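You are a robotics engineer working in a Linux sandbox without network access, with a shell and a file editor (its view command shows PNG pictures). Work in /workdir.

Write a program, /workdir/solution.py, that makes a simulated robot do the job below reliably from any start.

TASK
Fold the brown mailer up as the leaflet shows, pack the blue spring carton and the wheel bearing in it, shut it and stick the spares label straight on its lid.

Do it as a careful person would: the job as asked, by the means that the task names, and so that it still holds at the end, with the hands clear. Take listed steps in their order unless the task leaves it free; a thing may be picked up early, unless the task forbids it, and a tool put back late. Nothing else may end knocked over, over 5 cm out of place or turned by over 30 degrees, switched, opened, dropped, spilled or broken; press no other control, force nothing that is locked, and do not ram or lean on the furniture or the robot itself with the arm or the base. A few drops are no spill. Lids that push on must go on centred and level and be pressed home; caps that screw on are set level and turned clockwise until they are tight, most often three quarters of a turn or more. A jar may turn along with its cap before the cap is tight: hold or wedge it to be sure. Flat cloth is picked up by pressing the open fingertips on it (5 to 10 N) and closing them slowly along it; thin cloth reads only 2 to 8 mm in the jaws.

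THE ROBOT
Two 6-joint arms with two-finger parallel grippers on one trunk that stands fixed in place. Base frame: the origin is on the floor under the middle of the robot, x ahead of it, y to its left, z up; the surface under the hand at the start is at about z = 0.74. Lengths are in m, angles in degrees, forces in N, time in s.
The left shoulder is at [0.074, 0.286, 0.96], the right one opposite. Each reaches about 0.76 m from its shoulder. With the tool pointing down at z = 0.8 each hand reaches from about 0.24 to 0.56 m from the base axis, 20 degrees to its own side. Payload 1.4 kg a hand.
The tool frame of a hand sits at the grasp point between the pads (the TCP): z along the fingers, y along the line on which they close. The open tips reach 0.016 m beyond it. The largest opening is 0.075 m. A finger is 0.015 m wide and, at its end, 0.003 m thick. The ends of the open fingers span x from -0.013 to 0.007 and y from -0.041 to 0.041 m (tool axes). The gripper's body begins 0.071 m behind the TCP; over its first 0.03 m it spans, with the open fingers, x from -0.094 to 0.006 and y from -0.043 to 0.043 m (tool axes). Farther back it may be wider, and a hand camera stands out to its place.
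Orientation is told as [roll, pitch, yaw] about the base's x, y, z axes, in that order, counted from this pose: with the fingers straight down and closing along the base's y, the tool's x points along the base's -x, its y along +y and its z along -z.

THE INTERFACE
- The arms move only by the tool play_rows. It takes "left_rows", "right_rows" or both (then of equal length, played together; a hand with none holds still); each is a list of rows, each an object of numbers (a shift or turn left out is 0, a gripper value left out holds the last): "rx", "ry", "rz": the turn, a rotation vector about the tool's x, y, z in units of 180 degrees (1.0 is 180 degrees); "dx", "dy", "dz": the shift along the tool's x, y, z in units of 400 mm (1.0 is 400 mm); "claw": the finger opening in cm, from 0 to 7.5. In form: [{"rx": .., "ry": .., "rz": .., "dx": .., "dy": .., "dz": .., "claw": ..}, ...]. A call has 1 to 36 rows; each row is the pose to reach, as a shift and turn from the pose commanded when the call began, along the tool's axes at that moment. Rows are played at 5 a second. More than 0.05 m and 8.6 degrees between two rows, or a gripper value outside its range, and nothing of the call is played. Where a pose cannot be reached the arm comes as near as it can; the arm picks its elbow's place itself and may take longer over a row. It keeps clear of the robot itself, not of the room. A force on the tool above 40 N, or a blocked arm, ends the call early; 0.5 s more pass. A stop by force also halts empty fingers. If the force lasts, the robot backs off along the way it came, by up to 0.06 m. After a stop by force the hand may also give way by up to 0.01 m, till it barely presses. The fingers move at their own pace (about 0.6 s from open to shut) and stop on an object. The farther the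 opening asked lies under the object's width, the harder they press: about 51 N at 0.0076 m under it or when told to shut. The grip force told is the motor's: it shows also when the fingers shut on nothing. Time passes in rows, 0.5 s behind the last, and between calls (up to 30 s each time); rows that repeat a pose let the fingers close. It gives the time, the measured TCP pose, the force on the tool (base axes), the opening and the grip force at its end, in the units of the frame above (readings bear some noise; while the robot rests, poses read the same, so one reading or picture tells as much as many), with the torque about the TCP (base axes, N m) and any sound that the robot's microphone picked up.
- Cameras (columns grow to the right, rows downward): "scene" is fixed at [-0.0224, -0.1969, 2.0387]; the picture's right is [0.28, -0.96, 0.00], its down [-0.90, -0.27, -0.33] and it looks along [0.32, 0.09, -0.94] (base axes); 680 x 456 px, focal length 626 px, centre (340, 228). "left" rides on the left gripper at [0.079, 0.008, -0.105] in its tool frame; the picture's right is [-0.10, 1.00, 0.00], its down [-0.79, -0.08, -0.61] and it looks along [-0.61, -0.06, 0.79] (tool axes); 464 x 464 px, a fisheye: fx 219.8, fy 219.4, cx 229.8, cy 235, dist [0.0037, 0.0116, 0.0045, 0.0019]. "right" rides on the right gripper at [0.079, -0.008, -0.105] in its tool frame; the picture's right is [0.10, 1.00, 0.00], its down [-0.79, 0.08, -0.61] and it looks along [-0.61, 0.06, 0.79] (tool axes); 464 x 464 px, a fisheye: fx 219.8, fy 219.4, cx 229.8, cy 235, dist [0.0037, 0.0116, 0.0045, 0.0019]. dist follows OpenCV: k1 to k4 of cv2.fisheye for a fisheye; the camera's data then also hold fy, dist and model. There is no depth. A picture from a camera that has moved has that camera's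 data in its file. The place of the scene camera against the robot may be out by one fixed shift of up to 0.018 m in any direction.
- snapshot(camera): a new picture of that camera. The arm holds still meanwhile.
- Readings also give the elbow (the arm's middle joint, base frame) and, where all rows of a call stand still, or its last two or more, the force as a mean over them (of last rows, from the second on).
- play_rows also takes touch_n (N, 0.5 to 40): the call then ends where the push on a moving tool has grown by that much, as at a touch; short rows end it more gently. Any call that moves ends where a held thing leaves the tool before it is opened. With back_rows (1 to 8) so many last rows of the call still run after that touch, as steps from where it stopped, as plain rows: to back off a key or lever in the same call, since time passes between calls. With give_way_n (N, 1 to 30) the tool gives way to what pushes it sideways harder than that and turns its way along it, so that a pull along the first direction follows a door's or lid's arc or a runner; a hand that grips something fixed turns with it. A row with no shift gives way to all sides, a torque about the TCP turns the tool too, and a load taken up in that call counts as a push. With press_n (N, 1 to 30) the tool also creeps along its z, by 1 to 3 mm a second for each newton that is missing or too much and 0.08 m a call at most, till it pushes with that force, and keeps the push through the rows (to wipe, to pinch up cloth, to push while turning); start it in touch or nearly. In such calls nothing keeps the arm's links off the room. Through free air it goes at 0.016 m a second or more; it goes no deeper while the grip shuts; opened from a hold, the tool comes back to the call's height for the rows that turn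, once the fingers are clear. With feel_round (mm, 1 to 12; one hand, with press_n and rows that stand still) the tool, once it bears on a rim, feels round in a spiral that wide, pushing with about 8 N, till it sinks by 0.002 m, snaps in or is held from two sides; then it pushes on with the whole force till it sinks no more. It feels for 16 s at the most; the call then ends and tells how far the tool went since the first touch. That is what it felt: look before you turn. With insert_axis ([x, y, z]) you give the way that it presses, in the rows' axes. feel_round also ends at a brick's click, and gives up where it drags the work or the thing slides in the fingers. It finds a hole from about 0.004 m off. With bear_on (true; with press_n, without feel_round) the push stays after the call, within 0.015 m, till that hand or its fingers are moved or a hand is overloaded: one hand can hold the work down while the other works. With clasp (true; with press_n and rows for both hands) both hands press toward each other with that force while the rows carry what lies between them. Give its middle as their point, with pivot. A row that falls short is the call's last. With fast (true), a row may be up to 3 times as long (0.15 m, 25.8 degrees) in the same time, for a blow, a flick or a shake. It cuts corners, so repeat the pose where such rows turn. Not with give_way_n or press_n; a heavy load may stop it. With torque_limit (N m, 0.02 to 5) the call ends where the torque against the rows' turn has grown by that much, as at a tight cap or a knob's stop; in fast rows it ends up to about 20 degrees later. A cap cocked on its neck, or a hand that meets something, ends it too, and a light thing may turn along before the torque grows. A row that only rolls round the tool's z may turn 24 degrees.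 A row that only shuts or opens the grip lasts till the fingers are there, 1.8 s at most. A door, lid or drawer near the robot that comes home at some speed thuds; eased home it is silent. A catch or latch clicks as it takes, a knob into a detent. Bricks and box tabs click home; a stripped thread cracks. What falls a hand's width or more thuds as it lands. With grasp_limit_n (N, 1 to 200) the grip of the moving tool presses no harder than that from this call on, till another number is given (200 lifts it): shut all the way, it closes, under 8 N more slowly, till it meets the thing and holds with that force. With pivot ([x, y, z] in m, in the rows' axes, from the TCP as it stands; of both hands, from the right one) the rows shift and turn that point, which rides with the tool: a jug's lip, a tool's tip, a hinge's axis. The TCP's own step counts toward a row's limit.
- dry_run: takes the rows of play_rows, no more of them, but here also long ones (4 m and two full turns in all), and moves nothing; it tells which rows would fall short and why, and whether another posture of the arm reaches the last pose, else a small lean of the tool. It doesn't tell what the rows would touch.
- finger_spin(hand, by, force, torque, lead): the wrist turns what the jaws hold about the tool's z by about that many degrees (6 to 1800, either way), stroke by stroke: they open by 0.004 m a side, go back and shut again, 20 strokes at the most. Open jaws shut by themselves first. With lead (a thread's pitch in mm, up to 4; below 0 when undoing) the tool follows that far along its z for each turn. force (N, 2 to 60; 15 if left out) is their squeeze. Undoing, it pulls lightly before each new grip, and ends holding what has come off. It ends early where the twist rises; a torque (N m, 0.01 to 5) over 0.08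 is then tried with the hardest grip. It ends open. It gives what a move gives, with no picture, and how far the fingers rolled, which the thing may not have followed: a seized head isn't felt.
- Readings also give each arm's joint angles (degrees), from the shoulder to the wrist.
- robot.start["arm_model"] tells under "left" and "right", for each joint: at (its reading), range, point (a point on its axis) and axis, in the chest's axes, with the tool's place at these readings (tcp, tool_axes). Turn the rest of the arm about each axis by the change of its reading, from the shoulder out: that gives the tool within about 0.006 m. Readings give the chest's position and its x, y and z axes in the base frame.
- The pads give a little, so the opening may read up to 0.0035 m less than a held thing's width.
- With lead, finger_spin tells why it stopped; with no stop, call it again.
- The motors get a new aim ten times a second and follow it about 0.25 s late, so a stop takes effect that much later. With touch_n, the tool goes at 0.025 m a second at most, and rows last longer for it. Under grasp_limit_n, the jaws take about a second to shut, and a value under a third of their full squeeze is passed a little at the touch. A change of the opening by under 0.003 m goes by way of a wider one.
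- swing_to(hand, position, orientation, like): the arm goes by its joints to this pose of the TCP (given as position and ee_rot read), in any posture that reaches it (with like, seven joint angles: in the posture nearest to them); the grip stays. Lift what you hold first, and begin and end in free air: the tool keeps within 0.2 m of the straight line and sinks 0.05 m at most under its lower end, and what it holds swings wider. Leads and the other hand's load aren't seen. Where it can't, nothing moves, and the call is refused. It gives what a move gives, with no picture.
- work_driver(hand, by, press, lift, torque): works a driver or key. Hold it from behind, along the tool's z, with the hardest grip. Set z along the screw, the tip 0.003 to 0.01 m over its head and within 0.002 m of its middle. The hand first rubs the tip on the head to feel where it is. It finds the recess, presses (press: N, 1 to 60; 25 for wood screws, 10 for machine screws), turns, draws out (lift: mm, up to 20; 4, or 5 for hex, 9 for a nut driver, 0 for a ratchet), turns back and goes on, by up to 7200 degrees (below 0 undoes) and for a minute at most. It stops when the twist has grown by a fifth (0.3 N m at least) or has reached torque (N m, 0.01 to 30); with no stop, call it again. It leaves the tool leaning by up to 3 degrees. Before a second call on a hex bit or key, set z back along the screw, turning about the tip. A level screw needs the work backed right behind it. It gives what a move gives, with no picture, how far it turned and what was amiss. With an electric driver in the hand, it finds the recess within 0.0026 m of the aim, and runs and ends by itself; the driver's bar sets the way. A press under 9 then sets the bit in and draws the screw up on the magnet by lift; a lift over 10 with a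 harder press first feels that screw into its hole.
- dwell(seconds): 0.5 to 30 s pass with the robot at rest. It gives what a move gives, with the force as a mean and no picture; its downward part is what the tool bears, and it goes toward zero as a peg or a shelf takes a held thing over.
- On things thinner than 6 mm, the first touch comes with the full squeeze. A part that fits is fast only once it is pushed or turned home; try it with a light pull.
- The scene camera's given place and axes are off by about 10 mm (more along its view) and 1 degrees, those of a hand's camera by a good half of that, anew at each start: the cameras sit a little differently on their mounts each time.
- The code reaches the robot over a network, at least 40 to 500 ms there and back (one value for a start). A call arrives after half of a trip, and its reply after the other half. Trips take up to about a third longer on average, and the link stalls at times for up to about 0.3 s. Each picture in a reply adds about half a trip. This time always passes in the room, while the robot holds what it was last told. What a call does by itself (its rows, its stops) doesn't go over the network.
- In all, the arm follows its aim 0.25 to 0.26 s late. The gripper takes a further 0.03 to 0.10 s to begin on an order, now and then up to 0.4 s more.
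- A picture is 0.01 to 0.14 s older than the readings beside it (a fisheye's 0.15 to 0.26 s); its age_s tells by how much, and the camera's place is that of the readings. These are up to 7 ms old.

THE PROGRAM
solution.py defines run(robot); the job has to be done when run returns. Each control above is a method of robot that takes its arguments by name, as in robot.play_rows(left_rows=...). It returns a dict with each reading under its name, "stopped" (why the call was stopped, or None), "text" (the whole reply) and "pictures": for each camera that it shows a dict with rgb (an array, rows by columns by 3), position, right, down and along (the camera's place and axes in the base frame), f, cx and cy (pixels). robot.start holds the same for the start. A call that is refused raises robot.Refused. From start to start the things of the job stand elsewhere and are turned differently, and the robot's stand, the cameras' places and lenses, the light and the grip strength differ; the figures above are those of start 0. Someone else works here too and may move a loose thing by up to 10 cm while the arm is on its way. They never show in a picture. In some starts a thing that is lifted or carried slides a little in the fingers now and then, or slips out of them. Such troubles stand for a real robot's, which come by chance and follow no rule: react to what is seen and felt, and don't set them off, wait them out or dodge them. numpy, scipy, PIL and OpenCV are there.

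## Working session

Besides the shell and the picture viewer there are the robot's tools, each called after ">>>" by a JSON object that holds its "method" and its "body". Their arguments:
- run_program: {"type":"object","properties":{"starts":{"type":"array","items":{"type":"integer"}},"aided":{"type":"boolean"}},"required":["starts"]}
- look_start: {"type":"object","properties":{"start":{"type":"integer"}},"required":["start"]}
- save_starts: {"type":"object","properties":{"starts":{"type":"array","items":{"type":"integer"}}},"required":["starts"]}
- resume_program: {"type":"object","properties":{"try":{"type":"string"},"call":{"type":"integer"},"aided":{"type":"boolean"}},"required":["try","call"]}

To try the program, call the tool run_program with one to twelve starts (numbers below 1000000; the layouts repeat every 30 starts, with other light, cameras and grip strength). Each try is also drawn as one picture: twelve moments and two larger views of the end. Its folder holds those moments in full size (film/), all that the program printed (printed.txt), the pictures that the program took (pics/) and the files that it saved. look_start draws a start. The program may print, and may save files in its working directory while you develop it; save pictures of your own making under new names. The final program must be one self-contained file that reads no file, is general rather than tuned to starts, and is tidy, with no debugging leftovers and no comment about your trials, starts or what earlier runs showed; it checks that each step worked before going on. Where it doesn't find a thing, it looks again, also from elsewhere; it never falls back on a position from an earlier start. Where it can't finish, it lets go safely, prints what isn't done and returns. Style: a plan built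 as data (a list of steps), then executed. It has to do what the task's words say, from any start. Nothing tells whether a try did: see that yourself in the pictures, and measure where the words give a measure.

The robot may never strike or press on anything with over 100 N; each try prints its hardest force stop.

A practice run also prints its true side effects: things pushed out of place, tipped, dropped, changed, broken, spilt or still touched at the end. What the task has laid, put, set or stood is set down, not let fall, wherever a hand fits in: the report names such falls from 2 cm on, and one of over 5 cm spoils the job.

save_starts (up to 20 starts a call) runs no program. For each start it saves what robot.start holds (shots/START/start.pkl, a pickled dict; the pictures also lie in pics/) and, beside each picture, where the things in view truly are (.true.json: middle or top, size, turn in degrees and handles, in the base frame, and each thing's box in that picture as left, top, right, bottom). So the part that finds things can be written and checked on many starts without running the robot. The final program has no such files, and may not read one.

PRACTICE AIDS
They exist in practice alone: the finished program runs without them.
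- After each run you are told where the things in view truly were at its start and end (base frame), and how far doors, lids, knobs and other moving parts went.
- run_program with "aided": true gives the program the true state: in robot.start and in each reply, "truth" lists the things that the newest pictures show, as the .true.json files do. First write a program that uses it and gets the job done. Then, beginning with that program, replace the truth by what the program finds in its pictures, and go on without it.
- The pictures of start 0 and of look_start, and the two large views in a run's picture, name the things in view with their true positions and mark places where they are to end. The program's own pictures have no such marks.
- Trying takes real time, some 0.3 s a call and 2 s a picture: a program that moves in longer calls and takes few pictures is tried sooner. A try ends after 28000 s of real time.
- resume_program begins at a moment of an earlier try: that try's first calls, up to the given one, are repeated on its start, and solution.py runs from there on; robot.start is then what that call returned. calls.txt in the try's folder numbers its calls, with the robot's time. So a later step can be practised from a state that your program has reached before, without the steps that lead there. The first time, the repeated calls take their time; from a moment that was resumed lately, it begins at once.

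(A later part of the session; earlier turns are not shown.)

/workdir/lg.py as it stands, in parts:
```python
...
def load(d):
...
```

```bash
cd /workdir && cat src/spots.py && cat src/lab.py
```

```text
# ------------------------------------------------------ where the fingers go

Stance = namedtuple("Stance", "side name flip pitch along lag", defaults=[0.0])
Stick = namedtuple("Stick", "toward follow lean camera out up")
LENGTH = {"front wall": 59.0, "tuck flap": 54.0, "left inner wall": 57.8, "right inner wall": 57.8}
SCOOP_LEAN, SCOOP_GAP, DEEP, UPRIGHT = 52.0, 30.0, 30.0, 88.0
LOWEST = 90 - SCOOP_LEAN
FLAP_BEND, TUCK_DEPTH, TUCK_GAP, BACKING = 104.0, 32.0, 44.0, 26.0
ROLLED, SPRUNG, PINCH_HEIGHT = (90, 80, 99), (51, 55, 62), 21.0
SKIN = np.array([(x, finger * (3 + 0.25 * s), 16 - s) for s in range(0, 76, 2) for finger in (-1, 0, 1)
                 for x in np.linspace(6, -2 - 0.77 * s, 5)]) / 1000
PACK_PITCH, ITEM_SQUEEZE, RAISED = -35.0, 30, 20.0
PACKED = {"carton": -0.029, "bearing": 0.031}
LABEL_PLACE = (0.017, 0.0, 0.0622)


def settled(angle):
    """Where a crease comes to rest after it was bent this far."""
    return 0.565 * (angle - 9)


def raised(pose, millimetres):
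    return frame(None, millimetres / 1000 * UP) @ pose


def assuming(spots, folds):
    for spot in spots:
        spot.folds = {**folds, **spot.folds}
    return spots


class Site:
    """Spots at a crease that lies on the table: u outward from it and z up, in mm.

    The stance tells which finger is the outer one, how the hand is pitched and where along the crease it works.
    """

    def __init__(self, box, stance):
        k = BLANK.index[stance.name]
        self.box, self.stance = box, stance
        across = stance.flip * BLANK.runs[k]
        self.frame = box @ frame(np.c_[np.cross(across, UP), across, UP], BLANK.pivots[k] * (1, 1, 0))

    def spot(self, u, z, lean=0.0, finger=0, gap=0.0, push=(0, 0), claw=None, folds=None, touch=None):
        """The middle of the fingertips, or the outer (1) or inner (-1) one, at u and z."""
        flip, pitch, along = self.stance[2:5]
        axes = turn((1, 0, 0), -flip * lean) @ attitude(pitch=pitch)
        point = np.array([0.004, flip * finger * gap / 2000, TIP])
        pose = self.frame @ frame(axes, np.array([along, flip * u, z]) / 1000 - axes @ point)
        return Spot(pose, point, self.frame[:3, :3] @ (0, flip * push[0], push[1]),
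                    None if claw is None else claw / 1000, self.box, folds, touch or (self.stance.name,))

    def on(self, angle, radius=DEEP, press=0.0, claw=None, folds=None):
        """The fingers along the flap as it stands at this angle."""
        cos, sin = cos_sin(angle)
        return self.spot(radius * cos, 1.5 + radius * sin, 90 - angle, push=(0, -press), claw=claw,
                         folds={self.stance.name: angle} if folds is None else folds)

    def prising(self, height, roll, gap, press=0.0, claw=None):
        return self.spot(LENGTH[self.stance.name] - 68, 3 + height, -roll, -1, gap, (0, -press), claw)

    def scooping(self, inside, height, push=0.0):
        return self.spot(LENGTH[self.stance.name] - inside, height, SCOOP_LEAN, 1, SCOOP_GAP, (-push, 0), SCOOP_GAP)

    def pick_up_path(self):
        return [self.prising(0, -3.5, 74, 21, 74), self.prising(0, 17, 60, 20, 60), self.scooping(-14, 4),
                self.scooping(14, 4), self.on(70, 45, 4, 3)]

    def bend_path(self, first, last):
        return [self.on(first, 72, claw=SCOOP_GAP)] + [self.on(a, press=4, claw=3) for a in steps(first, last, 35)]


def handle(box, stance, wall=UPRIGHT, push=(0, 0), lag=None, lid=0.0, back=0.0, claw=None, flap=None):
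    """The tuck flap between the fingers, with the back wall at this angle and the hand lag degrees further round."""
    lag = stance.lag if lag is None else lag
    flap = lag if flap is None else flap
    links = ((59.2, wall), (109.3, wall + lid), (DEEP, wall + lid + flap), (back, wall + lid + lag))
    u, z = sum(length * np.array(cos_sin(angle)) for length, angle in links)
    return Site(box, stance._replace(name="back wall")).spot(
        u, 1.5 + z, 90 - wall - lid - lag, push=push, claw=claw,
        folds={"back wall": wall, "lid": lid, "tuck flap": flap}, touch=("tuck flap",))


def holding(box, stance, press=0.0, wall=UPRIGHT):
    """A hand that has the mailer by its front wall, by its tuck flap or by a finished side wall."""
    if stance.name == "front wall":
        return Site(box, stance).on(wall, press=press)
    if stance.name == "tuck flap":
        return handle(box, stance, wall, (0, -press))
    return astride(box, stance, 0, press)


def side_panels(side):
    return [f"{side} {n}" for n in ("outer wall", "wall top", "inner wall", "front ear", "back ear")]


def shapes(name):
    """The angles at which a panel may be found; for a side wall, those of all its three parts."""
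    if not name.endswith("outer wall"):
        return [{name: angle} for angle in range(0, 106, 7)]
    straight = [(angle, 0, 0) for angle in range(0, 60, 7)]
    return [dict(zip(side_panels(name.split()[0]), shape)) for shape in (*straight, (48, 30, 15), SPRUNG, ROLLED)]


def astride(box, stance, back=0.0, press=0.0, claw=None):
    """The fingers on both sides of a finished side wall, or drawn back from there."""
    spot = Site(box, stance).spot(-3.4, DEEP, push=(0, -press), claw=claw, touch=side_panels(stance.name.split()[0]))
    spot.pose = spot.pose @ frame(None, (0, 0, -back / 1000))
    return spot


def floor_finger(box, yaw, pitch, along, height, press=0.0):
    """The shut fingers over the middle of the floor, pointing down and toward the lid."""
    axes, point = attitude(90 + yaw, pitch), np.array([0.004, 0, TIP])
    pose = box @ frame(axes, np.array([along, -6 - 0.6 * max(height - 16, 0), height]) / 1000 - axes @ point)
    return Spot(pose, point, -press * UP, 0.0, box, None, ("floor",))


def sweeping(world, box, name, stick, angle, off=0.0, push=0.0, folds=None):
    """The shut fingers against the outside of an ear or a wing that stands at this angle."""
    sign, k = SIGN[name.split()[0]], BLANK.index[name]
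    toward, camera = stick.toward - stick.follow * max(angle, 0), stick.camera
    if sign < 0:
        toward, camera = 180 - toward, 180 - camera
    cos, sin = cos_sin(toward)
    axes = box[:3, :3] @ turn((-sin, cos, 0), stick.lean) @ attitude(camera + 180)
    folds = {**(folds or {}), name: angle}
    panel = world.supposing(box, folds)[k]
    pose = frame(axes, carry(panel, (sign * stick.out / 1000, stick.up / 1000, 0)) - axes @ (0.002, 0, TIP))
    skin = carry(inverse(panel) @ pose, SKIN)
    depth = skin[BLANK.panel_at(skin) == k, 2].max(initial=0.0) + off / 1000
    return Spot(frame(None, -depth * panel[:3, 2]) @ pose, force=push * panel[:3, 2], claw=0, box=box, folds=folds,
                touch=(name,))


STICKS = {"front ear": [Stick(-35, 0, 28, -80, 127, -85)],
          "back ear": [Stick(-8, 0.45, 53, -95, 127, 85)],
          "lid wing": [Stick(t, f, lean, camera, 120, 180) for lean in (55, 68, 42) for t, f in ((0, 0.45), (-20, 0.3))
                       for camera in (-95, -60)]}


def tipped(box, side, angle):
    """The mailer stood up on the crease of one side."""
    return box @ about((0, SIGN[side], 0), (SIGN[side] * 0.0933, 0, CARD / 2), angle)


class Roll:
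    """The spots of one hand that stands a side wall up and rolls it over the ears."""

    def __init__(self, box, side, pitch=-34):
        self.site = Site(box, Stance(side, f"{side} outer wall", -SIGN[side], pitch, 0))
        self.names = side_panels(side)

    def spot(self, u, z, lean, finger, gap, folds, push=(0, 0), claw=None):
        return self.site.spot(u, z, lean, finger, gap, push, gap if claw is None else claw,
                              dict(zip(self.names, folds)), self.names)

    def under(self, angle, flap, radius=104.0, push=1.2):
        cos, sin = cos_sin(angle)
        return self.spot(radius * cos + 4 * sin, radius * sin - 4 * cos, np.interp(angle, (40, 88), (38, 45)), 0, 0,
                         (max(flap, angle + 5), 0, 0), (-push * sin, push * cos))

    def behind(self, angle, back=0.0):
        """The open fingers round a flap that is curled already, or drawn back from there."""
        cos, sin = cos_sin(angle)
        u, z = np.array([44 * cos + 8 * sin, 44 * sin - 8 * cos]) + back * np.array(cos_sin(40))
        return self.spot(u, z, 50, 1, 74, (angle, 55, 50))

    def opening(self):
        return [self.spot(9, 96, 45, 0, 0, (88, 0, 0), (-1.2, 0))] + [
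            self.spot(3, 94, 45, -1, gap, (90, 0, 0), (-1.5, 0)) for gap in (12, 24, 36, 48, 60)]

    def over(self):
        return [self.spot(-12, 94, 45, -1, 60, (90, 10, 10), (-3, -1)),
                self.spot(-26, 88, 45, -1, 60, (90, 20, 20), (-3, -2)),
                self.spot(2.5, 35, 45, 1, 60, (90, 35, 35), (-2, -3))]

    def down(self, press=3.0):
        return [self.spot(2.5, z, lean, 1, gap, (90, fold, fold), (-1, -press))
                for lean, gap, z, fold in ((30, 52, 32, 48), (15, 46, 28, 62), (0, 40, 23, 72))]

    def shutting(self, rise):
        return [self.spot(2, PINCH_HEIGHT + rise, 0, 1, gap, (90, 90, 90), (0, -1)) for gap in (34, 27, 21)] + [
            self.spot(2, PINCH_HEIGHT + rise, 0, 1, 9, (90, 90, 90), claw=0)]

    def seating(self, rise, claw, press=0.0):
        return self.spot(-3.4, PINCH_HEIGHT + rise - 5, 0, 0, 0, (90, 90, 90), (0, -press), claw)

    def leaving(self):
        spots = [self.spot(u, z, lean, 0, 34, (90, 90, 90)) for u, z, lean in ((-3, 18, 0), (-3, 50, 7), (-6, 82, 22))]
        for spot, forward in zip(spots, (0, 0.012, 0.012)):
            spot.pose = frame(None, -forward * self.site.box[:3, 1]) @ spot.pose
        return spots

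    def topping(self, height, press=0.0):
        """The side of the shut fingers across the top of the wall."""
        return self.spot(-21, 60 + height, 52, 0, 0, (90, 90, 90), (0, -press))

    def outline(self):
        return [self.under(10, 20, 145, 0), self.under(45, 20), self.opening()[-1], self.over()[-1], *self.down()[1:]]


def straddling(box, stance, wall, lid, flap, gap=TUCK_GAP, axis=None, off=0.0):
    """The front fingertip on the outside of the tuck flap, pushing as its crease and the lid's need it.

    Unless the fingers' angle is given (as axis, 90 being upright), the back fingertip lies on the lid.
    """
    up, along, over = (np.array(cos_sin(a)) for a in (wall, wall + lid, wall + lid + flap))
    outward, top = np.array([over[1], -over[0]]), np.array([along[1], -along[0]])
    corner = (0, 1.5) + 59.2 * up + 109.3 * along
    tip = corner + TUCK_DEPTH * over + (1.5 + off) * outward
    if axis is None:
        axis = wall + lid - 90 + np.degrees(np.arcsin(((corner - tip) @ top + 1.5) / gap))
    tip += 3 * max(np.dot(cos_sin(axis + 90), -outward), 0) * outward
    bent, leaning = 3.5 * max(flap - settled(FLAP_BEND), 0), 150 * min(lid / 9, 1) + 0.4 * lid
    cos, sin = cos_sin(flap)
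    push = -bent / TUCK_DEPTH * outward + (leaning - bent * (1 + 109.3 * cos / TUCK_DEPTH)) / (109.3 * sin) * over
    return Site(box, stance).spot(*tip, 90 - axis, -1, gap, push * (off == 0), gap,
                                  {"back wall": wall, "lid": lid, "tuck flap": flap}, ("tuck flap", "lid"))


def on_lid(box, stance, lid, axis, gap, height=0.0, press=0.0):
    """The back fingertip on the front of the lid, whose flap is in the mailer."""
    cos, sin = cos_sin(lid)
    u, z = (-80 * sin + (1.5 + height) * cos, 60.7 + 80 * cos + (1.5 + height) * sin)
    return Site(box, stance).spot(u, z, 90 - axis, 1, gap, (-press * cos, -press * sin), gap,
                                  {"back wall": 90, "lid": lid, "tuck flap": np.interp(lid, (70, 90), (97, 88))},
                                  ("tuck flap", "lid"))


def backing(box, stance, off=0.0, height=0.0, press=0.0):
    """The open hand behind the back wall, with its fingertips on the table."""
    return Site(box, stance).spot(BACKING + off, height, -2, -1, 74, (0, -press), 74, touch=("back wall", "lid"))


def dabbing(label, yaw, x, y, height, press=0.0):
    """The shut fingers on a point of the label (mm from its middle)."""
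    axes, point = attitude(heading(label) + yaw, -35), np.array([0.005, 0, TIP])
    return Spot(frame(axes, carry(label, np.array([x, y, height]) / 1000) - axes @ point), point, -press * UP, 0, touch=("lid",))


def grip_on(name, yaw, pitch, short=0.0, roll=0.0):
    """The hand's pose in an item's frame, perhaps short of its middle and leaning to one side."""
    axes = turn(UP, yaw) @ turn((1, 0, 0), roll) @ attitude(0, pitch)
    low = 0.0035 + 0.035 * abs(cos_sin(roll)[1]) - ITEMS[name][2] / 2
    return frame(axes, low * UP - axes @ (0.004, 0, TIP) + axes[:, 0] * (1, 1, 0) * (0.004 + short))


class Tab(Site):
    """Spots at the free end of the label: u outward from that end and z over the label, in mm."""

    def __init__(self, label, stance):
        self.box, self.stance = None, stance
        across = np.array([0.0, -stance.flip, 0.0])
        self.frame = label @ frame(np.c_[np.cross(across, UP), across, UP], (0, -LABEL[1] / 2, 0))

    def taking(self, lean):
        """From the free air in front of the feeder, round the label's end, and off with it."""
        cos = cos_sin(lean)[0]
        way = ((22, 22 * cos, 30), (2, 2, 30), (-2.5 - 15 * cos, 0, 30), (-8, 7, 0), (0, 14, 0), (15, 34, 0), (25, 90, 0))
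        return [self.spot(u, z, lean, claw=claw, touch=("feeder",) if u < 5 else None) for u, z, claw in way]

    def laying(self, lean):
        """Down till the label's far half lies on the lid, and away from its end."""
        way = ((-14, 90, 0), (-14, 68, 0), (-14, 17, 0), (-14, 19, 16), (1, 21, 16), (14, 26, 16), (42, 36, 16))
        return [self.spot(u, z, lean, claw=claw, touch=("lid",)) for u, z, claw in way]


import os, pickle, re, sys
START = int(re.search(r'start(\d+)', os.getcwd()).group(1)) if re.search(r'start(\d+)', os.getcwd()) else 0
V = START // 30
L, R = SIDES
TOE = (0.005, 0, TIP)
def cs(a): return np.cos(np.radians(a)), np.sin(np.radians(a))
def brief(o):
    if hasattr(o, 'shape'): return '(%.2f %.2f %.0f)' % (*o[:2, 3], heading(o)) if o.shape == (4, 4) else o
    return '(' + ' '.join(str(brief(k)) for k in o) + ')' if isinstance(o, tuple) else o
class Spy:
    def __init__(s, robot, lab): s.r, s.lab, s.start, s.Refused = robot, lab, robot.start, robot.Refused
    def __getattr__(s, name):
        def call(**kw):
            s.lab.save(); r = getattr(s.r, name)(**kw); s.lab.n += 1
            if name != 'dry_run': s.lab.log(name, r)
            if 'truth' in r: s.lab.truth = {t['name']: t for t in r['truth']}
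            return r
        return call
class Lab(Job):
    def __init__(s, robot, resume=None):
        s.n = s.clicks = 0; s.truth = {}; s.held = set(); s.feed = False; s.strict = 0
        if resume:
            run, n = resume; d = '/workdir/runs/%s/' % run; f = open(d + 'states.pkl', 'rb'); s.first = pickle.load(open(d + 'log.pkl', 'rb'))
            while True:
                d = pickle.load(f)
                if d['n'] == n: break
            s.world = World(s.first); s.world.__dict__.update({k: d[k] for k in ('x', 'cov', 'last_seen')})
            s.holder = d.get('holder') and Stance(*d['holder']); s.held_box = d.get('held_box'); s.aim, s.n, s.reply = d['aim'], d['n'], d['reply']; s.things = {k: Block(k, v[0]) for k, v in d['things'].items()}; s.__dict__.update({'finished': set(), 'places': {}, 'station': None, **d.get('more', {})}); s.load = d.get('load') and Load(*d['load']); s.label = d.get('label') and Stance(*d['label']); s.whites = {k: s.__dict__.get('whites', {}).get(k, np.full(3, 255.0)) for k in (*SIDES, 'scene')}
            s.truth = {t['name']: t for t in s.reply.get('truth', [])}
        else:
            super().__init__(robot); s.first = robot.start
            s.truth = {t['name']: t for t in robot.start.get('truth', [])}
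        s.robot = Spy(robot, s); s.log('start', s.first)
    def save(s):
        w = s.world
        with open('states.pkl', 'ab') as f: pickle.dump(dict(more={k: v for k, v in s.__dict__.items() if k in ('whites', 'station', 'finished', 'places', 'clicks', 'stage')}, load=s.load and tuple(s.load), label=s.label and tuple(s.label), holder=s.holder and tuple(s.holder), held_box=s.held_box, x=w.x, cov=w.cov, last_seen=w.last_seen, aim=s.aim, n=s.n, reply={k: v for k, v in s.reply.items() if k != 'pictures'}, things={k: (b.pose, b.size) for k, b in s.things.items()}), f)
        s.saved = 1
    def log(s, what, r):
        d = dict(r); d.update(what=what, n=s.n)
        with open('log.pkl', 'ab') as f: pickle.dump(d, f)
    def note(s, *a):
        with open('notes.txt', 'a') as f: print(' '.join(' '.join(map(str, (s.n, *a))).split()).replace('[ ', '['), file=f)
    def ang(s, name):
        t = s.truth.get('brown mailer ' + name)
        return t['now'] if t else s.world.fold(name)
    def true_box(s):
        m = s.truth.get('brown mailer')
        if not m: return None
        A, B = [0j], [complex(*m['centre'][:2])]
        for n, p in (('front wall', (0, -56.5)), ('back wall', (0, 56.5)), ('left outer wall', (-93.3, 0)), ('right outer wall', (93.3, 0))):
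            t = s.truth.get('brown mailer ' + n)
            if t: A.append(complex(*p) / 1000); B.append(complex(*t['pivot'][:2]))
        A, B = np.array(A), np.array(B); z = ((B - B.mean()) * np.conj(A - A.mean())).sum() + 0.008 * np.exp(1j * np.radians(m['yaw'])); z /= abs(z); o = B.mean() - z * A.mean()
        return o.real, o.imag, np.degrees(np.angle(z))
    def take_truth(s, force=False):
        w = s.world; b = s.true_box()
        for n in BLANK.names[1:]:
            if 'brown mailer ' + n in s.truth: w.put_fold(n, s.ang(n), 0.3)
        if b and (force or np.hypot(*(w.x[PART['box']][:2] - b[:2])) > 0.002 or abs(wrap(w.x[PART['box']][5] - b[2])) > 1): w.put_box(*b, 0.001, 0.4)
        for k, n in (('carton', 'blue spring carton'), ('bearing', 'wheel bearing')):
            if n in s.truth and k not in s.held: t = s.truth[n]; s.things[k] = Block(k, frame(turn(UP, t['yaw']), t['centre']))
    def heed(s, r, aims):
        for k in r:
            if 'reach' in k or 'stopped ' in k: s.note('!!', k[:10], r[k][:60])
        if r['stopped']: s.why = r['stopped']
        return super().heed(r, aims)
    def play(s, paths, rest=1, tag=None, **kw):
        s.why = s.why if sys._getframe(1).f_code.co_name == 'heed' else ''; ok = super().play(paths, rest, **kw)
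        f = sys._getframe(1)
        while f.f_code.co_name in ('move', 'slow', 'both', 'insist'): f = f.f_back
        if f.f_code.co_name != 'travel': tag = tag or f.f_code.co_name[:7]
        if s.feed: s.take_truth()
        if tag or not ok: s.state(tag, list(paths))
        if not ok and s.strict > 1 and 'held thing' not in s.why: raise Fail('short')
        return ok
    def move(s, side, spots, *a, **kw):
        m = s.margin(side, spots, s.balls(other(side)))
        if m[0] < 0.001: s.note('TIGHT', side[0], '%.0f' % (m[0] * 1000), m[1], sys._getframe(1).f_code.co_name)
        if m[0] < -0.004 and ('joint' in m[1] or 'stretch' in m[1]) and s.strict: raise Fail('reach')
        return super().move(side, spots, *a, **kw)
    def choose(s, options, *a, **kw):
        o = super().choose(options, *a, **kw); f = sys._getframe(1); names = []
        while f: names.append(f.f_code.co_name); f = f.f_back
        if 'choose' not in names and 'goals' not in names and (o is not None or names[0] != 'next_push'): s.note('chose', names[0], '' if names[0] in ('next_push', 'drag_way') else brief(o), '%.0f %s' % (s.chosen[0] * 1000, s.chosen[1]))
        return o
    def see(s, name, shot, *a):
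        ok = super().see(name, shot, *a); t = s.truth.get({'carton': 'blue spring carton', 'bearing': 'wheel bearing', 'feeder': 'spares label'}.get(name))
        if ok and t: P = s.things[name].pose; s.note('see', name, shot.camera[0], ((P[:2, 3] - t['centre'][:2]) * 1000).round(), '' if name == 'bearing' else '%.0f' % ((heading(P) - t['yaw'] + 90) % 180 - 90))
        else: s.note('see', name, shot.camera[0], brief(s.things[name].pose) if ok else 'NO')
        return ok
    def bring(s, pose):
        g = s.load.grip; super().bring(pose); s.note('regrip', (1000 * (inverse(g) @ s.load.grip)[:3, 3]).round())
    def dwell(s, t): super().dwell(t); s.state('dwell')
    def state(s, tag, sides=()):
        r, o, b = s.reply, [], inverse(s.world.box())
        for side in sides:
            o.append(side[0].upper() + str((carry(b @ s.tool(side), TOE) * 1000).round(0).astype(int)) + 'g%.0f/%.0f' % (r[side + '_finger_gap'] * 1000, r[side + '_gripper_force'])
                     + 'F' + str((b[:3, :3] @ r.get(side + '_mean force', r[side + '_contact_force'])).round(0).astype(int)))
        seen = s.__dict__.setdefault('told', {})
        for n in BLANK.names[1:]:
            a = s.ang(n)
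            if abs(a - seen.get(n, 0)) > 1.4: o.append('%s=%.0f' % (''.join(w[0] for w in n.split()), a)); seen[n] = a
        t = s.true_box()
        if t and (np.abs(np.subtract(t, seen.get('box', (0, 0, 0))) * (1000, 1000, 1.5)) > 2).any(): o.append('box %.0f %.0f %.0f' % (t[0] * 1000, t[1] * 1000, t[2])); seen['box'] = t
        if s.truth.get('brown mailer', {}).get('tilt', 0) > 1: o.append('tilt%d' % s.truth['brown mailer']['tilt'])
        for k in r:
            if 'sound' in k or 'heard' in k: o.append(str(r[k])[:60])
        s.note(tag, *o)
    def shoot(s, side):
        sh = super().shoot(side)
        if s.feed: s.take_truth()
        s.before = s.world.x.copy(); return sh
    def look(s, side):
        sh = super().look(side); w = s.world; o = []
        if side in SIDES:
            d = [(inverse(w.box(v)) @ w.true_tool(side, sh.joints, v, True))[:3, 3] for v in (s.before, w.x)]; o.append(((d[1] - d[0]) * 1000).round(0).astype(int))
        if not s.feed and s.truth:
            t = s.true_box(); v = w.x[PART['box']]
            if t: o.append('dbox %.0f %.0f %.1f' % ((v[0] - t[0]) * 1000, (v[1] - t[1]) * 1000, wrap(v[5] - t[2])))
            o += ['%s%+.0f' % (''.join(k[0] for k in n.split()), w.fold(n) - s.ang(n)) for n in BLANK.names[1:] if abs(w.fold(n) - s.ang(n)) > 3.5]
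        s.note('look', side[0], sh.fit.count, '%.2f %.0f' % (sh.fit.share, sh.fit.surprise), '' if sh.found else 'LOST', *o)
        return sh
    def slow(s, side, spots, step=0.005, swing=2.5, **kw): return s.move(side, spots, step, swing, **kw)
    def both(s, a, b, step=0.03, swing=7, **kw): return s.play({L: s.path(L, a, step, swing), R: s.path(R, b, step, swing)}, **kw)
    def up(s, side, dz, claw=None, back=0):
        T = s.tool(side); return Spot(frame(None, (dz * UP - back * T[:3, 2]) / 1000) @ T, claw=None if claw is None else claw / 1000)
def force_of(x, side, point=TOE):
    ch = x.world.chains[side]; q = x.joints(side); T, J = ch.jacobian(q); tau = np.radians(x.aim[side] - q) * STIFFNESS
    A = J[:3].T + np.cross(J[3:].T, T[:3, :3] @ point); W = 1 / np.array([.4, .6, .5, .08, .06, .06])
    return (x.world.box()[:3, :3].T @ np.linalg.lstsq(A * W[:, None], tau * W, rcond=None)[0]).round(1)
_complete = complete
def complete(x, stage):
    x.stage = PLAN.index(stage) if stage in PLAN else -1
    if x.stage >= globals().get('STOP', 99): raise SystemExit
    return _complete(x, stage)
def job(x): execute(x, PLAN[x.__dict__.get('stage', 0):])
def run(robot):
    global print
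    import traceback, builtins
    x = Lab(robot, RESUME(START) if 'RESUME' in globals() else None)
    print = lambda *a, **k: builtins.print(*a, **k) if k else x.note('##', 't%.0f' % x.reply['t'], *a)
    try: job(x)
    except SystemExit: pass
    except Fail as e: x.note('FAIL', e)
    except Exception: x.note('CRASH', traceback.format_exc()[-900:])
    x.look('scene'); x.state('end'); x.note('label', x.label_truth()); x.save()
_locate = locate
def locate(shot, looks, pose, *a, **k):
    f = _locate(shot, looks, pose, *a, **k); x = sys._getframe(1).f_locals.get('self')
    if x and looks.colour == 'pale':
        o = inverse(x.label_goal()) @ f.pose; x.note('label seen', (o[:2, 3] * 1000).round(), '%.1f agree %.2f score %.2f' % (heading(o), f.agreement, f.score), x.label_truth())
    return f
def label_truth(x):
    t, b = x.truth.get('spares label'), x.true_box()
    return t and b and 'true %s %.1f' % (((carry(inverse(placed(*b)), t['centre']) - LABEL_PLACE) * 1000).round(), wrap(t['yaw'] - b[2]))
Lab.label_truth = label_truth
def lt(x,tag):
    x.shoot(R if tag in('in','shut','pull','laid') else 'scene' if tag=='end' else L); t=x.truth.get('spares label')
    if t: x.note('  L',tag,(carry(inverse(x.world.box()),t['centre'])*1000).round(),'yaw',round(wrap(t['yaw']-heading(x.world.box())),1),{k:v for k,v in t.items() if k not in('name','box','size','centre','yaw')})
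Lab.lt=lt
```

```bash
cd /workdir && for s in 0 2 4 6 14 18; do echo "== $s"; grep -E "pinch_s|latch_s" runs/044_start$s/notes.txt | cut -c1-250 | head -24; done
```

```text
== 0
253 pinch_s R[77 0 23]g34/1F[-3 4 0] rbe=91 riw=48
254 pinch_s R[81 1 22]g27/1F[-4 4 1] riw=57
255 pinch_s R[83 1 22]g22/11F[-3 5 2] rfe=91 rwt=94 riw=67 box 433 156 -85
256 pinch_s R[90 2 23]g8/42F[-1 1 1] rbe=90 rwt=69 riw=111
257 pinch_s R[89 1 21]g10/9F[1 -1 7] rwt=72 riw=108
258 pinch_s R[89 -1 15]g17/0F[2 -2 0] rwt=76 riw=103
263 latch_s R[72 -1 74]g0/37F[0 0 1]
264 latch_s R[73 -5 54]g0/37F[1 -2 8] rwt=81 riw=99 click, click
265 latch_s R[72 -2 83]g0/38F[0 0 0]
312 pinch_s L[-76 -1 19]g34/0F[0 -2 1] liw=52
313 pinch_s L[-80 -1 18]g25/2F[1 2 3] lfe=90 lbe=90 liw=63
314 pinch_s L[-81 0 18]g22/9F[0 1 1] lwt=93 liw=70
315 pinch_s L[-87 1 20]g8/44F[1 0 1] lwt=70 liw=110 box 439 30 -90
316 pinch_s L[-87 0 18]g9/8F[1 -1 8] lwt=74 liw=107
317 pinch_s L[-88 2 18]g17/0F[0 0 0] lwt=77 liw=102
322 latch_s L[-71 2 71]g0/38F[0 0 1]
323 latch_s L[-72 0 55]g0/37F[0 -1 7] lwt=81 liw=98 click, click
324 latch_s L[-72 -1 85]g0/37F[0 0 -1]
== 2
225 pinch_s R[77 2 23]g34/1F[2 -2 1] riw=47
226 pinch_s R[82 3 21]g25/1F[-2 0 2] rbe=93 riw=59
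227 pinch_s R[83 3 21]g22/14F[2 -1 1] rwt=93 riw=68
228 pinch_s R[89 3 24]g8/42F[-1 0 1] rbe=90 rwt=69 riw=111
229 pinch_s R[89 2 22]g8/42F[0 0 7]
230 pinch_s R[90 0 17]g16/0F[2 -1 0] riw=109
235 latch_s R[71 0 75]g0/45F[0 0 1]
236 latch_s R[74 -4 55]g0/44F[-1 0 6]
238 latch_s R[75 -6 54]g0/44F[1 -1 10] riw=108
239 latch_s R[73 -3 88]g0/44F[1 0 0]
257 latch_s R[73 1 77]g0/45F[0 1 1] tilt3
258 latch_s R[75 -5 55]g0/45F[2 -2 8] bw=88 l=1
260 latch_s R[76 -5 53]g0/44F[1 -1 11] riw=106
261 latch_s R[73 -1 87]g0/45F[0 1 0]
283 latch_s R[71 2 77]g0/45F[0 0 1] bw=86 rfe=87 row=52 rwt=54 riw=64
284 latch_s R[73 -2 61]g0/45F[-1 0 7] rfe=91 row=54 riw=66
286 latch_s R[74 -5 59]g0/44F[1 -1 10] rwt=50 riw=69
287 latch_s R[73 -1 87]g0/45F[0 0 0] rfe=88 row=52 riw=64
315 pinch_s R[79 -1 19]g34/1F[2 -1 1] rbe=89 rwt=72 riw=81
316 pinch_s R[83 0 16]g27/1F[-3 1 1] rwt=75 riw=86
317 pinch_s R[86 0 16]g21/1F[-3 2 0] rwt=78 riw=89
318 pinch_s R[90 0 16]g8/42F[-2 1 -2] rwt=69 riw=111
319 pinch_s R[90 -2 14]g8/42F[1 -1 5]
320 pinch_s R[91 -1 15]g18/0F[-1 1 -1] riw=109
== 4
247 pinch_s R[79 0 24]g34/2F[0 0 2] riw=48
248 pinch_s R[82 0 23]g26/2F[-4 4 1] riw=58 box 444 153 -91
250 pinch_s R[86 3 24]g21/4F[0 0 0]
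251 pinch_s R[85 2 23]g21/2F[0 1 2] row=89
256 latch_s R[68 -3 77]g0/39F[0 0 1] row=50 rwt=60 riw=41
257 latch_s R[74 -6 55]g0/40F[0 -1 7] row=35 rwt=73 riw=51
259 latch_s R[76 -9 51]g0/39F[1 -1 10] row=32
260 latch_s R[73 -6 84]g0/39F[1 0 -1] row=42 rwt=57 riw=39
293 pinch_s R[79 -8 20]g34/0F[5 -4 2] rwt=89 riw=60
294 pinch_s R[82 -6 19]g28/2F[-2 3 1] rwt=84 riw=74
295 pinch_s R[86 -5 17]g21/17F[6 -3 6] riw=80
296 pinch_s R[92 -4 19]g9/40F[0 0 0] l=6 rwt=72 riw=108
297 pinch_s R[91 -6 17]g9/9F[1 -1 6] rwt=74 riw=106
298 pinch_s R[92 -6 15]g17/0F[2 -1 0] rwt=79 riw=100
303 latch_s R[70 -4 76]g0/39F[0 0 0]
304 latch_s R[74 -10 54]g0/40F[0 -1 7] rwt=80 riw=99 click, click
305 latch_s R[72 -5 87]g0/39F[-2 3 -2]
352 pinch_s L[-77 -7 17]g34/0F[1 -1 1] liw=54
353 pinch_s L[-81 -6 17]g27/0F[2 0 1] lbe=89 low=89 lwt=85 liw=77 box 463 31 -84
354 pinch_s L[-82 -6 17]g22/4F[2 0 0] liw=79
355 pinch_s L[-88 -6 18]g9/41F[2 0 0] lwt=72 liw=108
356 pinch_s L[-87 -7 16]g10/9F[1 -1 5] lwt=74 liw=106
357 pinch_s L[-90 -7 16]g17/0F[-1 -1 1] lwt=79 liw=100
362 latch_s L[-74 -3 69]g0/42F[0 0 1] bw=88
== 6
224 pinch_s R[78 0 22]g32/1F[2 -2 1] riw=51
225 pinch_s R[81 0 19]g25/3F[4 -2 2] rfe=90 rbe=92 riw=61
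226 pinch_s R[83 0 20]g22/16F[0 0 2] rbe=90 rwt=90 riw=72
227 pinch_s R[89 0 22]g8/41F[0 0 1] rwt=69 riw=111
228 pinch_s R[89 -1 20]g8/41F[1 -1 7]
229 pinch_s R[87 0 18]g17/0F[0 -1 1] rwt=74 riw=97
248 pinch_s R[77 -4 17]g34/0F[0 0 1] rbe=89 rwt=72 riw=83
249 pinch_s R[79 -7 13]g25/1F[3 -3 2] rwt=75 riw=88
250 pinch_s R[85 -7 13]g21/0F[1 -1 0] l=2 row=90 rwt=70 riw=108
251 pinch_s R[88 -7 12]g9/41F[-1 0 0] riw=111
252 pinch_s R[88 -8 10]g9/42F[-2 1 5]
253 pinch_s R[89 -8 9]g17/0F[2 -2 0] riw=109
258 latch_s R[69 -5 71]g0/39F[0 0 1]
259 latch_s R[71 -9 55]g0/39F[-1 0 8]
261 latch_s R[72 -10 53]g0/39F[-1 0 10] riw=107
262 latch_s R[71 -7 83]g0/39F[0 0 -2]
284 latch_s R[71 -4 71]g0/39F[1 -1 1] bw=88 rfe=90 row=90
285 latch_s R[72 -8 55]g0/38F[1 -1 9]
287 latch_s R[72 -9 52]g0/39F[2 -1 12] riw=105
288 latch_s R[71 -7 82]g0/39F[0 0 0]
315 pinch_s R[79 -8 17]g33/0F[1 -1 0] rwt=73 riw=82 box 429 167 -89
316 pinch_s R[82 -8 15]g26/1F[0 1 1] rwt=76 riw=86
317 pinch_s R[85 -7 14]g21/1F[-1 1 1] riw=91
318 pinch_s R[90 -6 15]g8/42F[-3 2 -1] rwt=69 riw=111
== 14
238 pinch_s R[78 0 20]g34/2F[1 0 1] riw=50
239 pinch_s R[81 1 19]g27/2F[-3 2 1] riw=58
240 pinch_s R[84 1 19]g22/6F[-1 0 3] rfe=92 rbe=92 rwt=90 riw=72
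241 pinch_s R[90 1 21]g8/43F[-2 1 1] rfe=90 rbe=90 rwt=69 riw=111 box 437 150 -92
242 pinch_s R[89 0 20]g8/42F[0 0 8]
243 pinch_s R[89 0 14]g18/1F[1 -1 0] rwt=71 riw=104
264 pinch_s R[77 0 20]g34/0F[-1 1 1] rbe=90 rwt=60 riw=93
265 pinch_s R[79 -1 16]g27/0F[-1 1 0] rwt=62 riw=98
266 pinch_s R[82 -4 15]g19/1F[-4 3 0] rwt=65 riw=104
267 pinch_s R[87 -3 14]g8/42F[-2 2 0] rwt=69 riw=111
268 pinch_s R[87 -4 13]g8/42F[-2 1 6]
269 pinch_s R[84 -3 12]g17/0F[-2 1 0] rwt=67 riw=104
274 latch_s R[68 -2 74]g0/44F[0 -1 1] row=46
275 latch_s R[74 -5 51]g0/44F[0 1 6] row=30 rwt=46 riw=82
277 latch_s R[83 -3 39]g0/44F[0 1 7] fw=90 rfe=86 row=14 rwt=49 riw=87
278 latch_s R[71 -4 83]g0/44F[0 1 -2] fw=87 rfe=88 row=33 rwt=36 riw=65
309 pinch_s R[79 -4 17]g34/0F[5 -3 2] rfe=90 rwt=60 riw=93
310 pinch_s R[82 -4 14]g27/1F[-1 2 -1] rwt=63 riw=98
311 pinch_s R[85 -3 13]g22/1F[-2 2 1] rwt=65 riw=102
312 pinch_s R[91 -3 13]g8/42F[-3 3 0] rwt=68 riw=112
313 pinch_s R[91 -5 11]g8/42F[2 -2 5]
314 pinch_s R[88 -3 13]g17/1F[-1 1 0] riw=104
319 latch_s R[69 -2 74]g0/44F[0 0 0] row=50 riw=67
320 latch_s R[71 -5 55]g0/44F[0 0 6] row=40 rwt=45 riw=79
== 18
189 pinch_s R[78 3 25]g34/2F[0 0 -1]
190 pinch_s R[77 1 24]g34/1F[0 0 4]
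191 pinch_s R[80 2 23]g27/2F[-1 1 3] riw=56
192 pinch_s R[83 2 24]g22/13F[-2 1 3] rwt=93 riw=68
193 pinch_s R[88 2 25]g9/43F[1 0 2] l=8 rbe=90 rwt=71 riw=110
194 pinch_s R[88 0 23]g8/44F[3 -1 8]
195 pinch_s R[88 0 16]g16/0F[0 0 0] rwt=77 riw=102
200 latch_s R[69 -2 74]g0/46F[0 0 2]
201 latch_s R[73 -5 55]g0/46F[1 -1 8] rwt=80 riw=99 click, click
202 latch_s R[71 -4 83]g0/47F[-1 0 -1]
249 pinch_s L[-79 -7 16]g34/1F[1 1 0] liw=53
250 pinch_s L[-82 -6 16]g27/2F[1 0 0] liw=61
251 pinch_s L[-84 -6 17]g22/15F[-1 0 2] lwt=90 liw=73
252 pinch_s L[-91 -6 18]g9/44F[1 0 0] lbe=90 lwt=72 liw=108 box 432 58 -97
253 pinch_s L[-91 -7 17]g9/43F[-1 -1 8]
254 pinch_s L[-93 -10 10]g16/0F[0 -1 0] lwt=79 liw=100
259 latch_s L[-75 -3 65]g0/46F[0 0 1]
260 latch_s L[-74 -3 56]g0/45F[0 0 8] lwt=80 liw=99 click, click
261 latch_s L[-74 -6 78]g0/46F[0 1 0]
```

```bash
cd /workdir && cat src/rig.py; ls runs/044_start2; sed -n '226,231p' runs/044_start2/calls.txt | cut -c1-600
```

```text
# ---------------------------------------------------------- moving the hands

class Spot:
    """Where a hand is to be, what it pushes with there, how far it is open, and how the mailer then is."""

    def __init__(self, pose, point=(0, 0, TIP), force=(0, 0, 0), claw=None, box=None, folds=None, touch=()):
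        self.pose, self.point, self.force = pose, np.asarray(point, float), np.asarray(force, float)
        self.claw, self.box, self.folds, self.touch = claw, box, folds or {}, touch


def other(side):
    return SIDES[1 - SIDES.index(side)]


class Rig:
    """The two arms and the cameras, commanded in true places."""

    def __init__(self, robot):
        self.robot, self.reply = robot, robot.start
        self.world = World(robot.start)
        self.aim = {s: self.joints(s) for s in SIDES}
        self.things, self.clicks = {}, 0
        self.whites = {camera: np.full(3, 255.0) for camera in robot.start["pictures"]}
        self.holder = self.held_box = self.load = self.station = self.label = None
        self.finished, self.places = set(), {}

    def joints(self, side):
        return self.world.chains[side].solve(tool_reading(self.reply, side))

    def tool(self, side):
        return self.world.true_tool(side, self.joints(side))

    def gap(self, side):
        return self.reply[side + "_finger_gap"]

    def squeeze(self, side):
        return self.reply[side + "_gripper_force"]

    def command(self, side, spot, q=None):
        """Joint aims that put the hand on the spot, leaning into the spot's force."""
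        q = self.world.readings_for(side, spot.pose) if q is None else q
        wrench = np.r_[spot.force, np.cross(spot.pose[:3, :3] @ spot.point, spot.force)]
        return q + np.degrees(self.world.chains[side].jacobian(q)[1].T @ wrench / STIFFNESS)

    def balls(self, side, q=None, gap=None, aim=None):
        """An arm's balls where they truly are, and where the robot's own guard takes them to be."""
        chain, gap = self.world.chains[side], self.gap(side) if gap is None else gap
        q, aim = (self.joints(side), self.aim[side]) if q is None else (q, q if aim is None else aim)
        return arm_balls(chain, q, self.world.true_tool(side, q), gap), arm_balls(chain, aim, chain.forward(aim), gap)

    def room(self, balls, mate, panels, touch=None):
        """The least distance from an arm to anything else, and to what.

        At work (touch names the panels that the fingers may meet) the table and the fingers need less of it.
        """
        centres = balls[0]
        card, table = BLANK.distances(panels, centres) - RADII, centres[:, 2] - RADII - TABLE
        if touch is not None:
            lying = panels[:, 2, 2] > 0.995
            card += 0.012 * (lying[:, None] | IS_FINGER)
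            card[np.outer(lying | [name in touch for name in BLANK.names], IS_FINGER)] = 1.0
            table = table[~IS_FINGER] + 0.012
        gaps = dict(zip(BLANK.names, card.min(1)), table=table.min(), trunk=min((trunk_distance(c) - RADII)[:-4].min() for c in balls))
        gaps.update({b.name: (b.distance(centres) - RADII + 0.012 * IS_FINGER * (b.name in (touch or ()))).min()
                     for b in self.things.values()})
        if mate is not None:
            gaps["other arm"] = min((cdist(own, others) - radii[:, None] - radii).min()
                                    for own, others, radii in zip(balls, mate, (RADII + 0.002, WIDE_RADII)))
        return min((gap, name) for name, gap in gaps.items())

    def reach(self, side, spot):
        """How well the joints allow a spot, a degree counting as 2 mm, and what limits it."""
        chain, q = self.world.chains[side], self.world.readings_for(side, spot.pose)
        aim = self.command(side, spot, q) if spot.force.any() else q
        slack = np.minimum(chain.slack(q), chain.slack(aim)) - (0, 0, 12, 0, 10, 0)
        stretch = min(chain.spare(q), chain.spare(aim)) - 0.007
        return min((slack.min() * 0.002, f"joint {slack.argmin() + 1}"), (stretch, "full stretch")), q, aim

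    def margin(self, side, spots, mate=None, least=-1.0):
        """How well a hand can work at these spots (m of room), and what limits it; gives up below least."""
        worst, gap, chain, postures = (1.0, ""), 0.03, self.world.chains[side], []
        for spot in spots:
            limit, q, aim = self.reach(side, spot)
            worst = min(worst, limit)
            postures.append((q, aim))
            if worst[0] < least:
                return worst
        for spot, (q, aim) in zip(spots, postures):
            gap = gap if spot.claw is None else spot.claw
            panels = self.world.supposing(spot.box, spot.folds)
            worst = min(worst, self.room(self.balls(side, q, gap, aim), mate, panels, spot.touch),
                        ((0.115 - apart(chain.forward(q), chain.forward(aim))[0]) / 2, "softness"))
            if worst[0] < least:
                break
        return worst

    def rows(self, side, aims, step, swing, by_joints=False):
        """Rows through joint aims (each with its opening), at most step (m) and swing (degrees) apart."""
        chain, q, out = self.world.chains[side], self.aim[side], []
        for goal, claw in aims:
            goal = np.clip(goal, chain.limits[:, 0] + 1, chain.limits[:, 1] - 1)
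            pose, end = chain.forward(q), chain.forward(goal)
            count = max(1, int(np.ceil(max(np.divide(apart(pose, end), (step, swing))))))
            while True:
                shares = np.arange(1, count + 1) / count
                poses = [chain.forward(q + s * (goal - q)) if by_joints else blend(pose, end, s) for s in shares]
                if all(d < min(0.049, 1.2 * step) and a < 8.4 for d, a in map(apart, [pose] + poses, poses)):
                    break
                count += 1
            out += [(p, claw) for p in poses]
            q = goal
        return out

    def play(self, paths, rest=1, **options):
        """Play rows for one hand or both; tells whether all of them were reached."""
        count = max(map(len, paths.values())) + rest
        paths = {s: rows + rows[-1:] * (count - len(rows)) for s, rows in paths.items()}
        for first in range(0, count, 36):
            call = {}
            for side, rows in paths.items():
                call[side + "_rows"] = []
                for pose, claw in rows[first:first + 36]:
                    change = inverse(self.world.chains[side].forward(self.aim[side])) @ pose
                    values = (*change[:3, 3] / 0.4, *rotvec(change[:3, :3]) / np.pi)
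                    row = dict(zip(("dx", "dy", "dz", "rx", "ry", "rz"), map(float, values)))
                    call[side + "_rows"].append(row if claw is None else {**row, "claw": float(claw) * 100})
            aims = {s: self.world.chains[s].solve(rows[first:first + 36][-1][0]) for s, rows in paths.items()}
            if not self.heed(self.robot.play_rows(**call, **options), aims):
                return False
        return True

    def heed(self, reply, aims):
        """Take in a reply. A stop makes both hands forget their aims, so the one that stood still gets its own back."""
        still = {s: q for s, q in self.aim.items() if s not in aims}
        short = [s for s in SIDES if reply["stopped"] or any(k.startswith(s + " hand out of reach") for k in reply)]
        self.reply, self.clicks = reply, self.clicks + reply.get("heard", "").count("click")
        self.aim.update({**aims, **{s: self.joints(s) for s in short}})
        if reply["stopped"] and len(still) == 1 and self.holder and self.holder.side in still:
            self.play({s: self.rows(s, [(q, None)], 0.02, 5) for s, q in still.items()}, 0)
        return not short

    def dwell(self, seconds):
        self.heed(self.robot.dwell(seconds=seconds), {})

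    def path(self, side, spots, step=0.03, swing=7.0):
        return self.rows(side, [(self.command(side, s), s.claw) for s in spots], step, swing)

    def move(self, side, spots, step=0.03, swing=7.0, rest=1, **options):
        return self.play({side: self.path(side, spots, step, swing)}, rest, **options)

    def trace(self, side, spots, lead=(0, 0, 0)):
        """Go through spots one by one, aiming ahead by a lead that grows with how far the hand falls short."""
        for spot in spots:
            ahead = copy(spot)
            ahead.pose = frame(None, lead) @ spot.pose
            self.move(side, [ahead], 0.006, 3, 2)
            lead = np.clip(lead + 0.6 * (carry(spot.pose, spot.point) - carry(self.tool(side), spot.point)), -0.01, 0.01)
        return lead

    def route(self, side, goal, gap, clear):
        """Joint postures that lead a hand through free air to the goal, or None."""
        chain, start = self.world.chains[side], self.joints(side)
        mate, panels = self.balls(other(side)), self.world.panels()

        def room(q):
            return self.room(self.balls(side, q, gap), mate, panels)[0]

        ends = [(chain.forward(q), room(q)) for q in (start, goal)]

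        def free(a, b):
            for share in np.linspace(0, 1, int(np.abs(b - a).max() / 3) + 2)[1:]:
                q = a + share * (b - a)
                need = min(clear, *(r - 0.002 + 0.25 * apart(pose, chain.forward(q))[0] for pose, r in ends))
                if room(q) < need:
                    return False
            return True

        def lifted(q, lift, draw, aside=0.0):
            pose = chain.forward(q)
            q = chain.solve(frame(None, (0, -SIGN[side] * aside, lift) - draw * pose[:3, 2]) @ pose)
            return np.clip(q, chain.limits[:, 0] + 4, chain.limits[:, 1] - 4)

        if free(start, goal):
            return [goal]
        ways = [*product((0.0, 0.04, 0.09, 0.16, 0.24), (0.0, 0.05, 0.11)), (0.0, 0.0, 0.1), (0.04, 0.0, 0.1)]
        outs = [q for q in (lifted(start, *w) for w in ways) if free(start, q)]
        ins = [q for q in (lifted(goal, *w) for w in ways) if free(q, goal)]
        home = chain.solve(parking(side))
        for via in ([], [lifted((start + home) / 2, 0.1, 0)], [home]):
            for legs in sorted(([a, *via, b] for a in outs for b in ins),
                               key=lambda legs: np.abs(np.diff([start, *legs, goal], axis=0)).sum())[:60]:
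                if all(map(free, legs, legs[1:])):
                    return legs + [goal]
        return None

    def travel(self, side, spot, rest=2, **options):
        """Take a hand to a spot through free air."""
        gap = max(self.gap(side), spot.claw or 0)
        for clear in (0.03, 0.014, 0.005):
            legs = self.route(side, self.command(side, spot), gap, clear)
            if legs:
                return self.play({side: self.rows(side, [(q, spot.claw) for q in legs], 0.04, 8.0, True)}, rest, **options)
        return False

    def shoot(self, camera):
        shot = Shot(self.robot.snapshot(camera=camera)["pictures"][camera], camera, self.world)
        self.world.arrive(shot)
        return self.prepare(shot)

    def prepare(self, shot):
        """Give a picture its true place and its white, and rule out the arms in it."""
        shot.pose = self.world.camera(shot)
        for side in SIDES:
            chain, (centres, _) = self.world.chains[side], self.balls(side)
            shot.hide(centres, RADII + (0.001 if side == shot.camera else 0.01))
            shot.hide(np.linspace(centres[-1], chain.points[1], 7), np.full(7, 0.055))
        if self.whites[shot.camera].max() > 240:
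            self.whites[shot.camera] = min(self.whites[shot.camera], shot.table_colour(), key=np.sum)
        shot.white = self.whites[shot.camera]
        return shot


def parking(side):
    return frame(attitude(-40 * SIGN[side], -15, 0), (0.33, -0.5 * SIGN[side], 0.96))
calls.txt
film
film.png
log.pkl
notes.txt
pics
printed.txt
solution.py
states.pkl
226 529.7 s play_rows
227 530.7 s play_rows
228 533.3 s play_rows
229 537.3 s play_rows
230 539.5 s play_rows
231 540.9 s play_rows
```

```bash
cd /workdir && cat lg.py; python - <<'E'
import lg
for run,ns in (('044_start2',(227,228,229,230)),('044_start0',(255,256,257,258)),('044_start18',(193,194))):
    L=lg.load(run)
    for d in (L if isinstance(L,list) else L.values()):
        if d['n'] in ns:
            print(run,d['n'],'t',d['t'],{k:v for k,v in d.items() if ('gap' in k or 'gripper' in k or 'limit' in k)}, [l for l in d['text'].split('\n') if not l.startswith(('left_','right_','chest','t:'))])
E
```

```text
import pickle,sys,glob,numpy as np
np.set_printoptions(suppress=True,linewidth=200,precision=4)
def load(d):
    if not d.startswith('runs/'): d='runs/'+d
    out=[]
    with open(d+'/log.pkl','rb') as f:
        while True:
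            try: out.append(pickle.load(f))
            except EOFError: break
    return out
044_start2 227 t 530.7 {'left_finger_gap': 0.0022, 'left_gripper_force': 58.1, 'right_finger_gap': 0.0224, 'right_gripper_force': 13.8} ["right joints allow a turn about the tool's z of: [70.0, -170.0]"]
044_start2 228 t 533.3 {'left_finger_gap': 0.0022, 'left_gripper_force': 58.0, 'right_finger_gap': 0.0084, 'right_gripper_force': 41.5} ["right joints allow a turn about the tool's z of: [70.0, -170.0]"]
044_start2 229 t 537.3 {'left_finger_gap': 0.0022, 'left_gripper_force': 58.6, 'right_finger_gap': 0.0084, 'right_gripper_force': 41.7} ["right joints allow a turn about the tool's z of: [70.0, -170.0]"]
044_start2 230 t 539.5 {'left_finger_gap': 0.0022, 'left_gripper_force': 57.7, 'right_finger_gap': 0.0165, 'right_gripper_force': 0.1} ["right joints allow a turn about the tool's z of: [70.0, -170.0]"]
044_start0 255 t 672.2 {'left_finger_gap': 0.002, 'left_gripper_force': 51.2, 'right_finger_gap': 0.0222, 'right_gripper_force': 11.4} ["right joints allow a turn about the tool's z of: [70.0, -160.0]"]
044_start0 256 t 675.1 {'left_finger_gap': 0.002, 'left_gripper_force': 51.0, 'right_finger_gap': 0.0084, 'right_gripper_force': 42.4} ["right joints allow a turn about the tool's z of: [70.0, -160.0]"]
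044_start0 257 t 679.2 {'left_finger_gap': 0.002, 'left_gripper_force': 51.0, 'right_finger_gap': 0.0095, 'right_gripper_force': 9.0} ["right joints allow a turn about the tool's z of: [70.0, -160.0]"]
044_start0 258 t 681.7 {'left_finger_gap': 0.002, 'left_gripper_force': 51.3, 'right_finger_gap': 0.017, 'right_gripper_force': 0.0} ["right joints allow a turn about the tool's z of: [70.0, -160.0]"]
044_start18 193 t 485.5 {'left_finger_gap': 0.0021, 'left_gripper_force': 59.5, 'right_finger_gap': 0.0086, 'right_gripper_force': 43.4} ["right joints allow a turn about the tool's z of: [60.0, -180.0]"]
044_start18 194 t 489.4 {'left_finger_gap': 0.0021, 'left_gripper_force': 59.5, 'right_finger_gap': 0.0085, 'right_gripper_force': 43.6} ["right joints allow a turn about the tool's z of: [60.0, -180.0]"]
```

```bash
cd /workdir && for r in runs/04[0-4]_start*/ runs/03[0-9]_start*/; do grep -H -A1 -E "pinch_s .*g[89]/4[0-9]" $r/notes.txt 2>/dev/null | grep -E "pinch_s" | sed 's/runs\///; s/\/*notes.txt//' | cut -c1-90; done | grep -E "F\[[^]]* [4-9]\]" | head -70
```

```text
042_start1-194 pinch_s R[89 0 21]g9/9F[1 -1 7] rwt=74 riw=107
042_start12-213 pinch_s R[90 0 20]g9/9F[0 0 7] rwt=73 riw=107
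042_start12-358 pinch_s L[-88 -8 9]g9/9F[-1 -1 6] box 458 29 -103
042_start16:225 pinch_s R[87 3 24]g9/42F[0 0 7]
044_start0-257 pinch_s R[89 1 21]g10/9F[1 -1 7] rwt=72 riw=108
044_start0-316 pinch_s L[-87 0 18]g9/8F[1 -1 8] lwt=74 liw=107
044_start14:242 pinch_s R[89 0 20]g8/42F[0 0 8]
044_start14:268 pinch_s R[87 -4 13]g8/42F[-2 1 6]
044_start14:313 pinch_s R[91 -5 11]g8/42F[2 -2 5]
044_start14:355 pinch_s R[90 -6 13]g8/42F[0 0 5] l=4
044_start14:397 pinch_s R[91 -5 12]g9/42F[2 -2 4]
044_start14:439 pinch_s R[90 -4 11]g9/41F[2 -3 4]
044_start18:194 pinch_s R[88 0 23]g8/44F[3 -1 8]
044_start18:253 pinch_s L[-91 -7 17]g9/43F[-1 -1 8]
044_start2:229 pinch_s R[89 2 22]g8/42F[0 0 7]
044_start2:319 pinch_s R[90 -2 14]g8/42F[1 -1 5]
044_start4-297 pinch_s R[91 -6 17]g9/9F[1 -1 6] rwt=74 riw=106
044_start4-356 pinch_s L[-87 -7 16]g10/9F[1 -1 5] lwt=74 liw=106
044_start6:228 pinch_s R[89 -1 20]g8/41F[1 -1 7]
044_start6:252 pinch_s R[88 -8 10]g9/42F[-2 1 5]
044_start6:319 pinch_s R[89 -8 13]g8/42F[1 -1 5]
```

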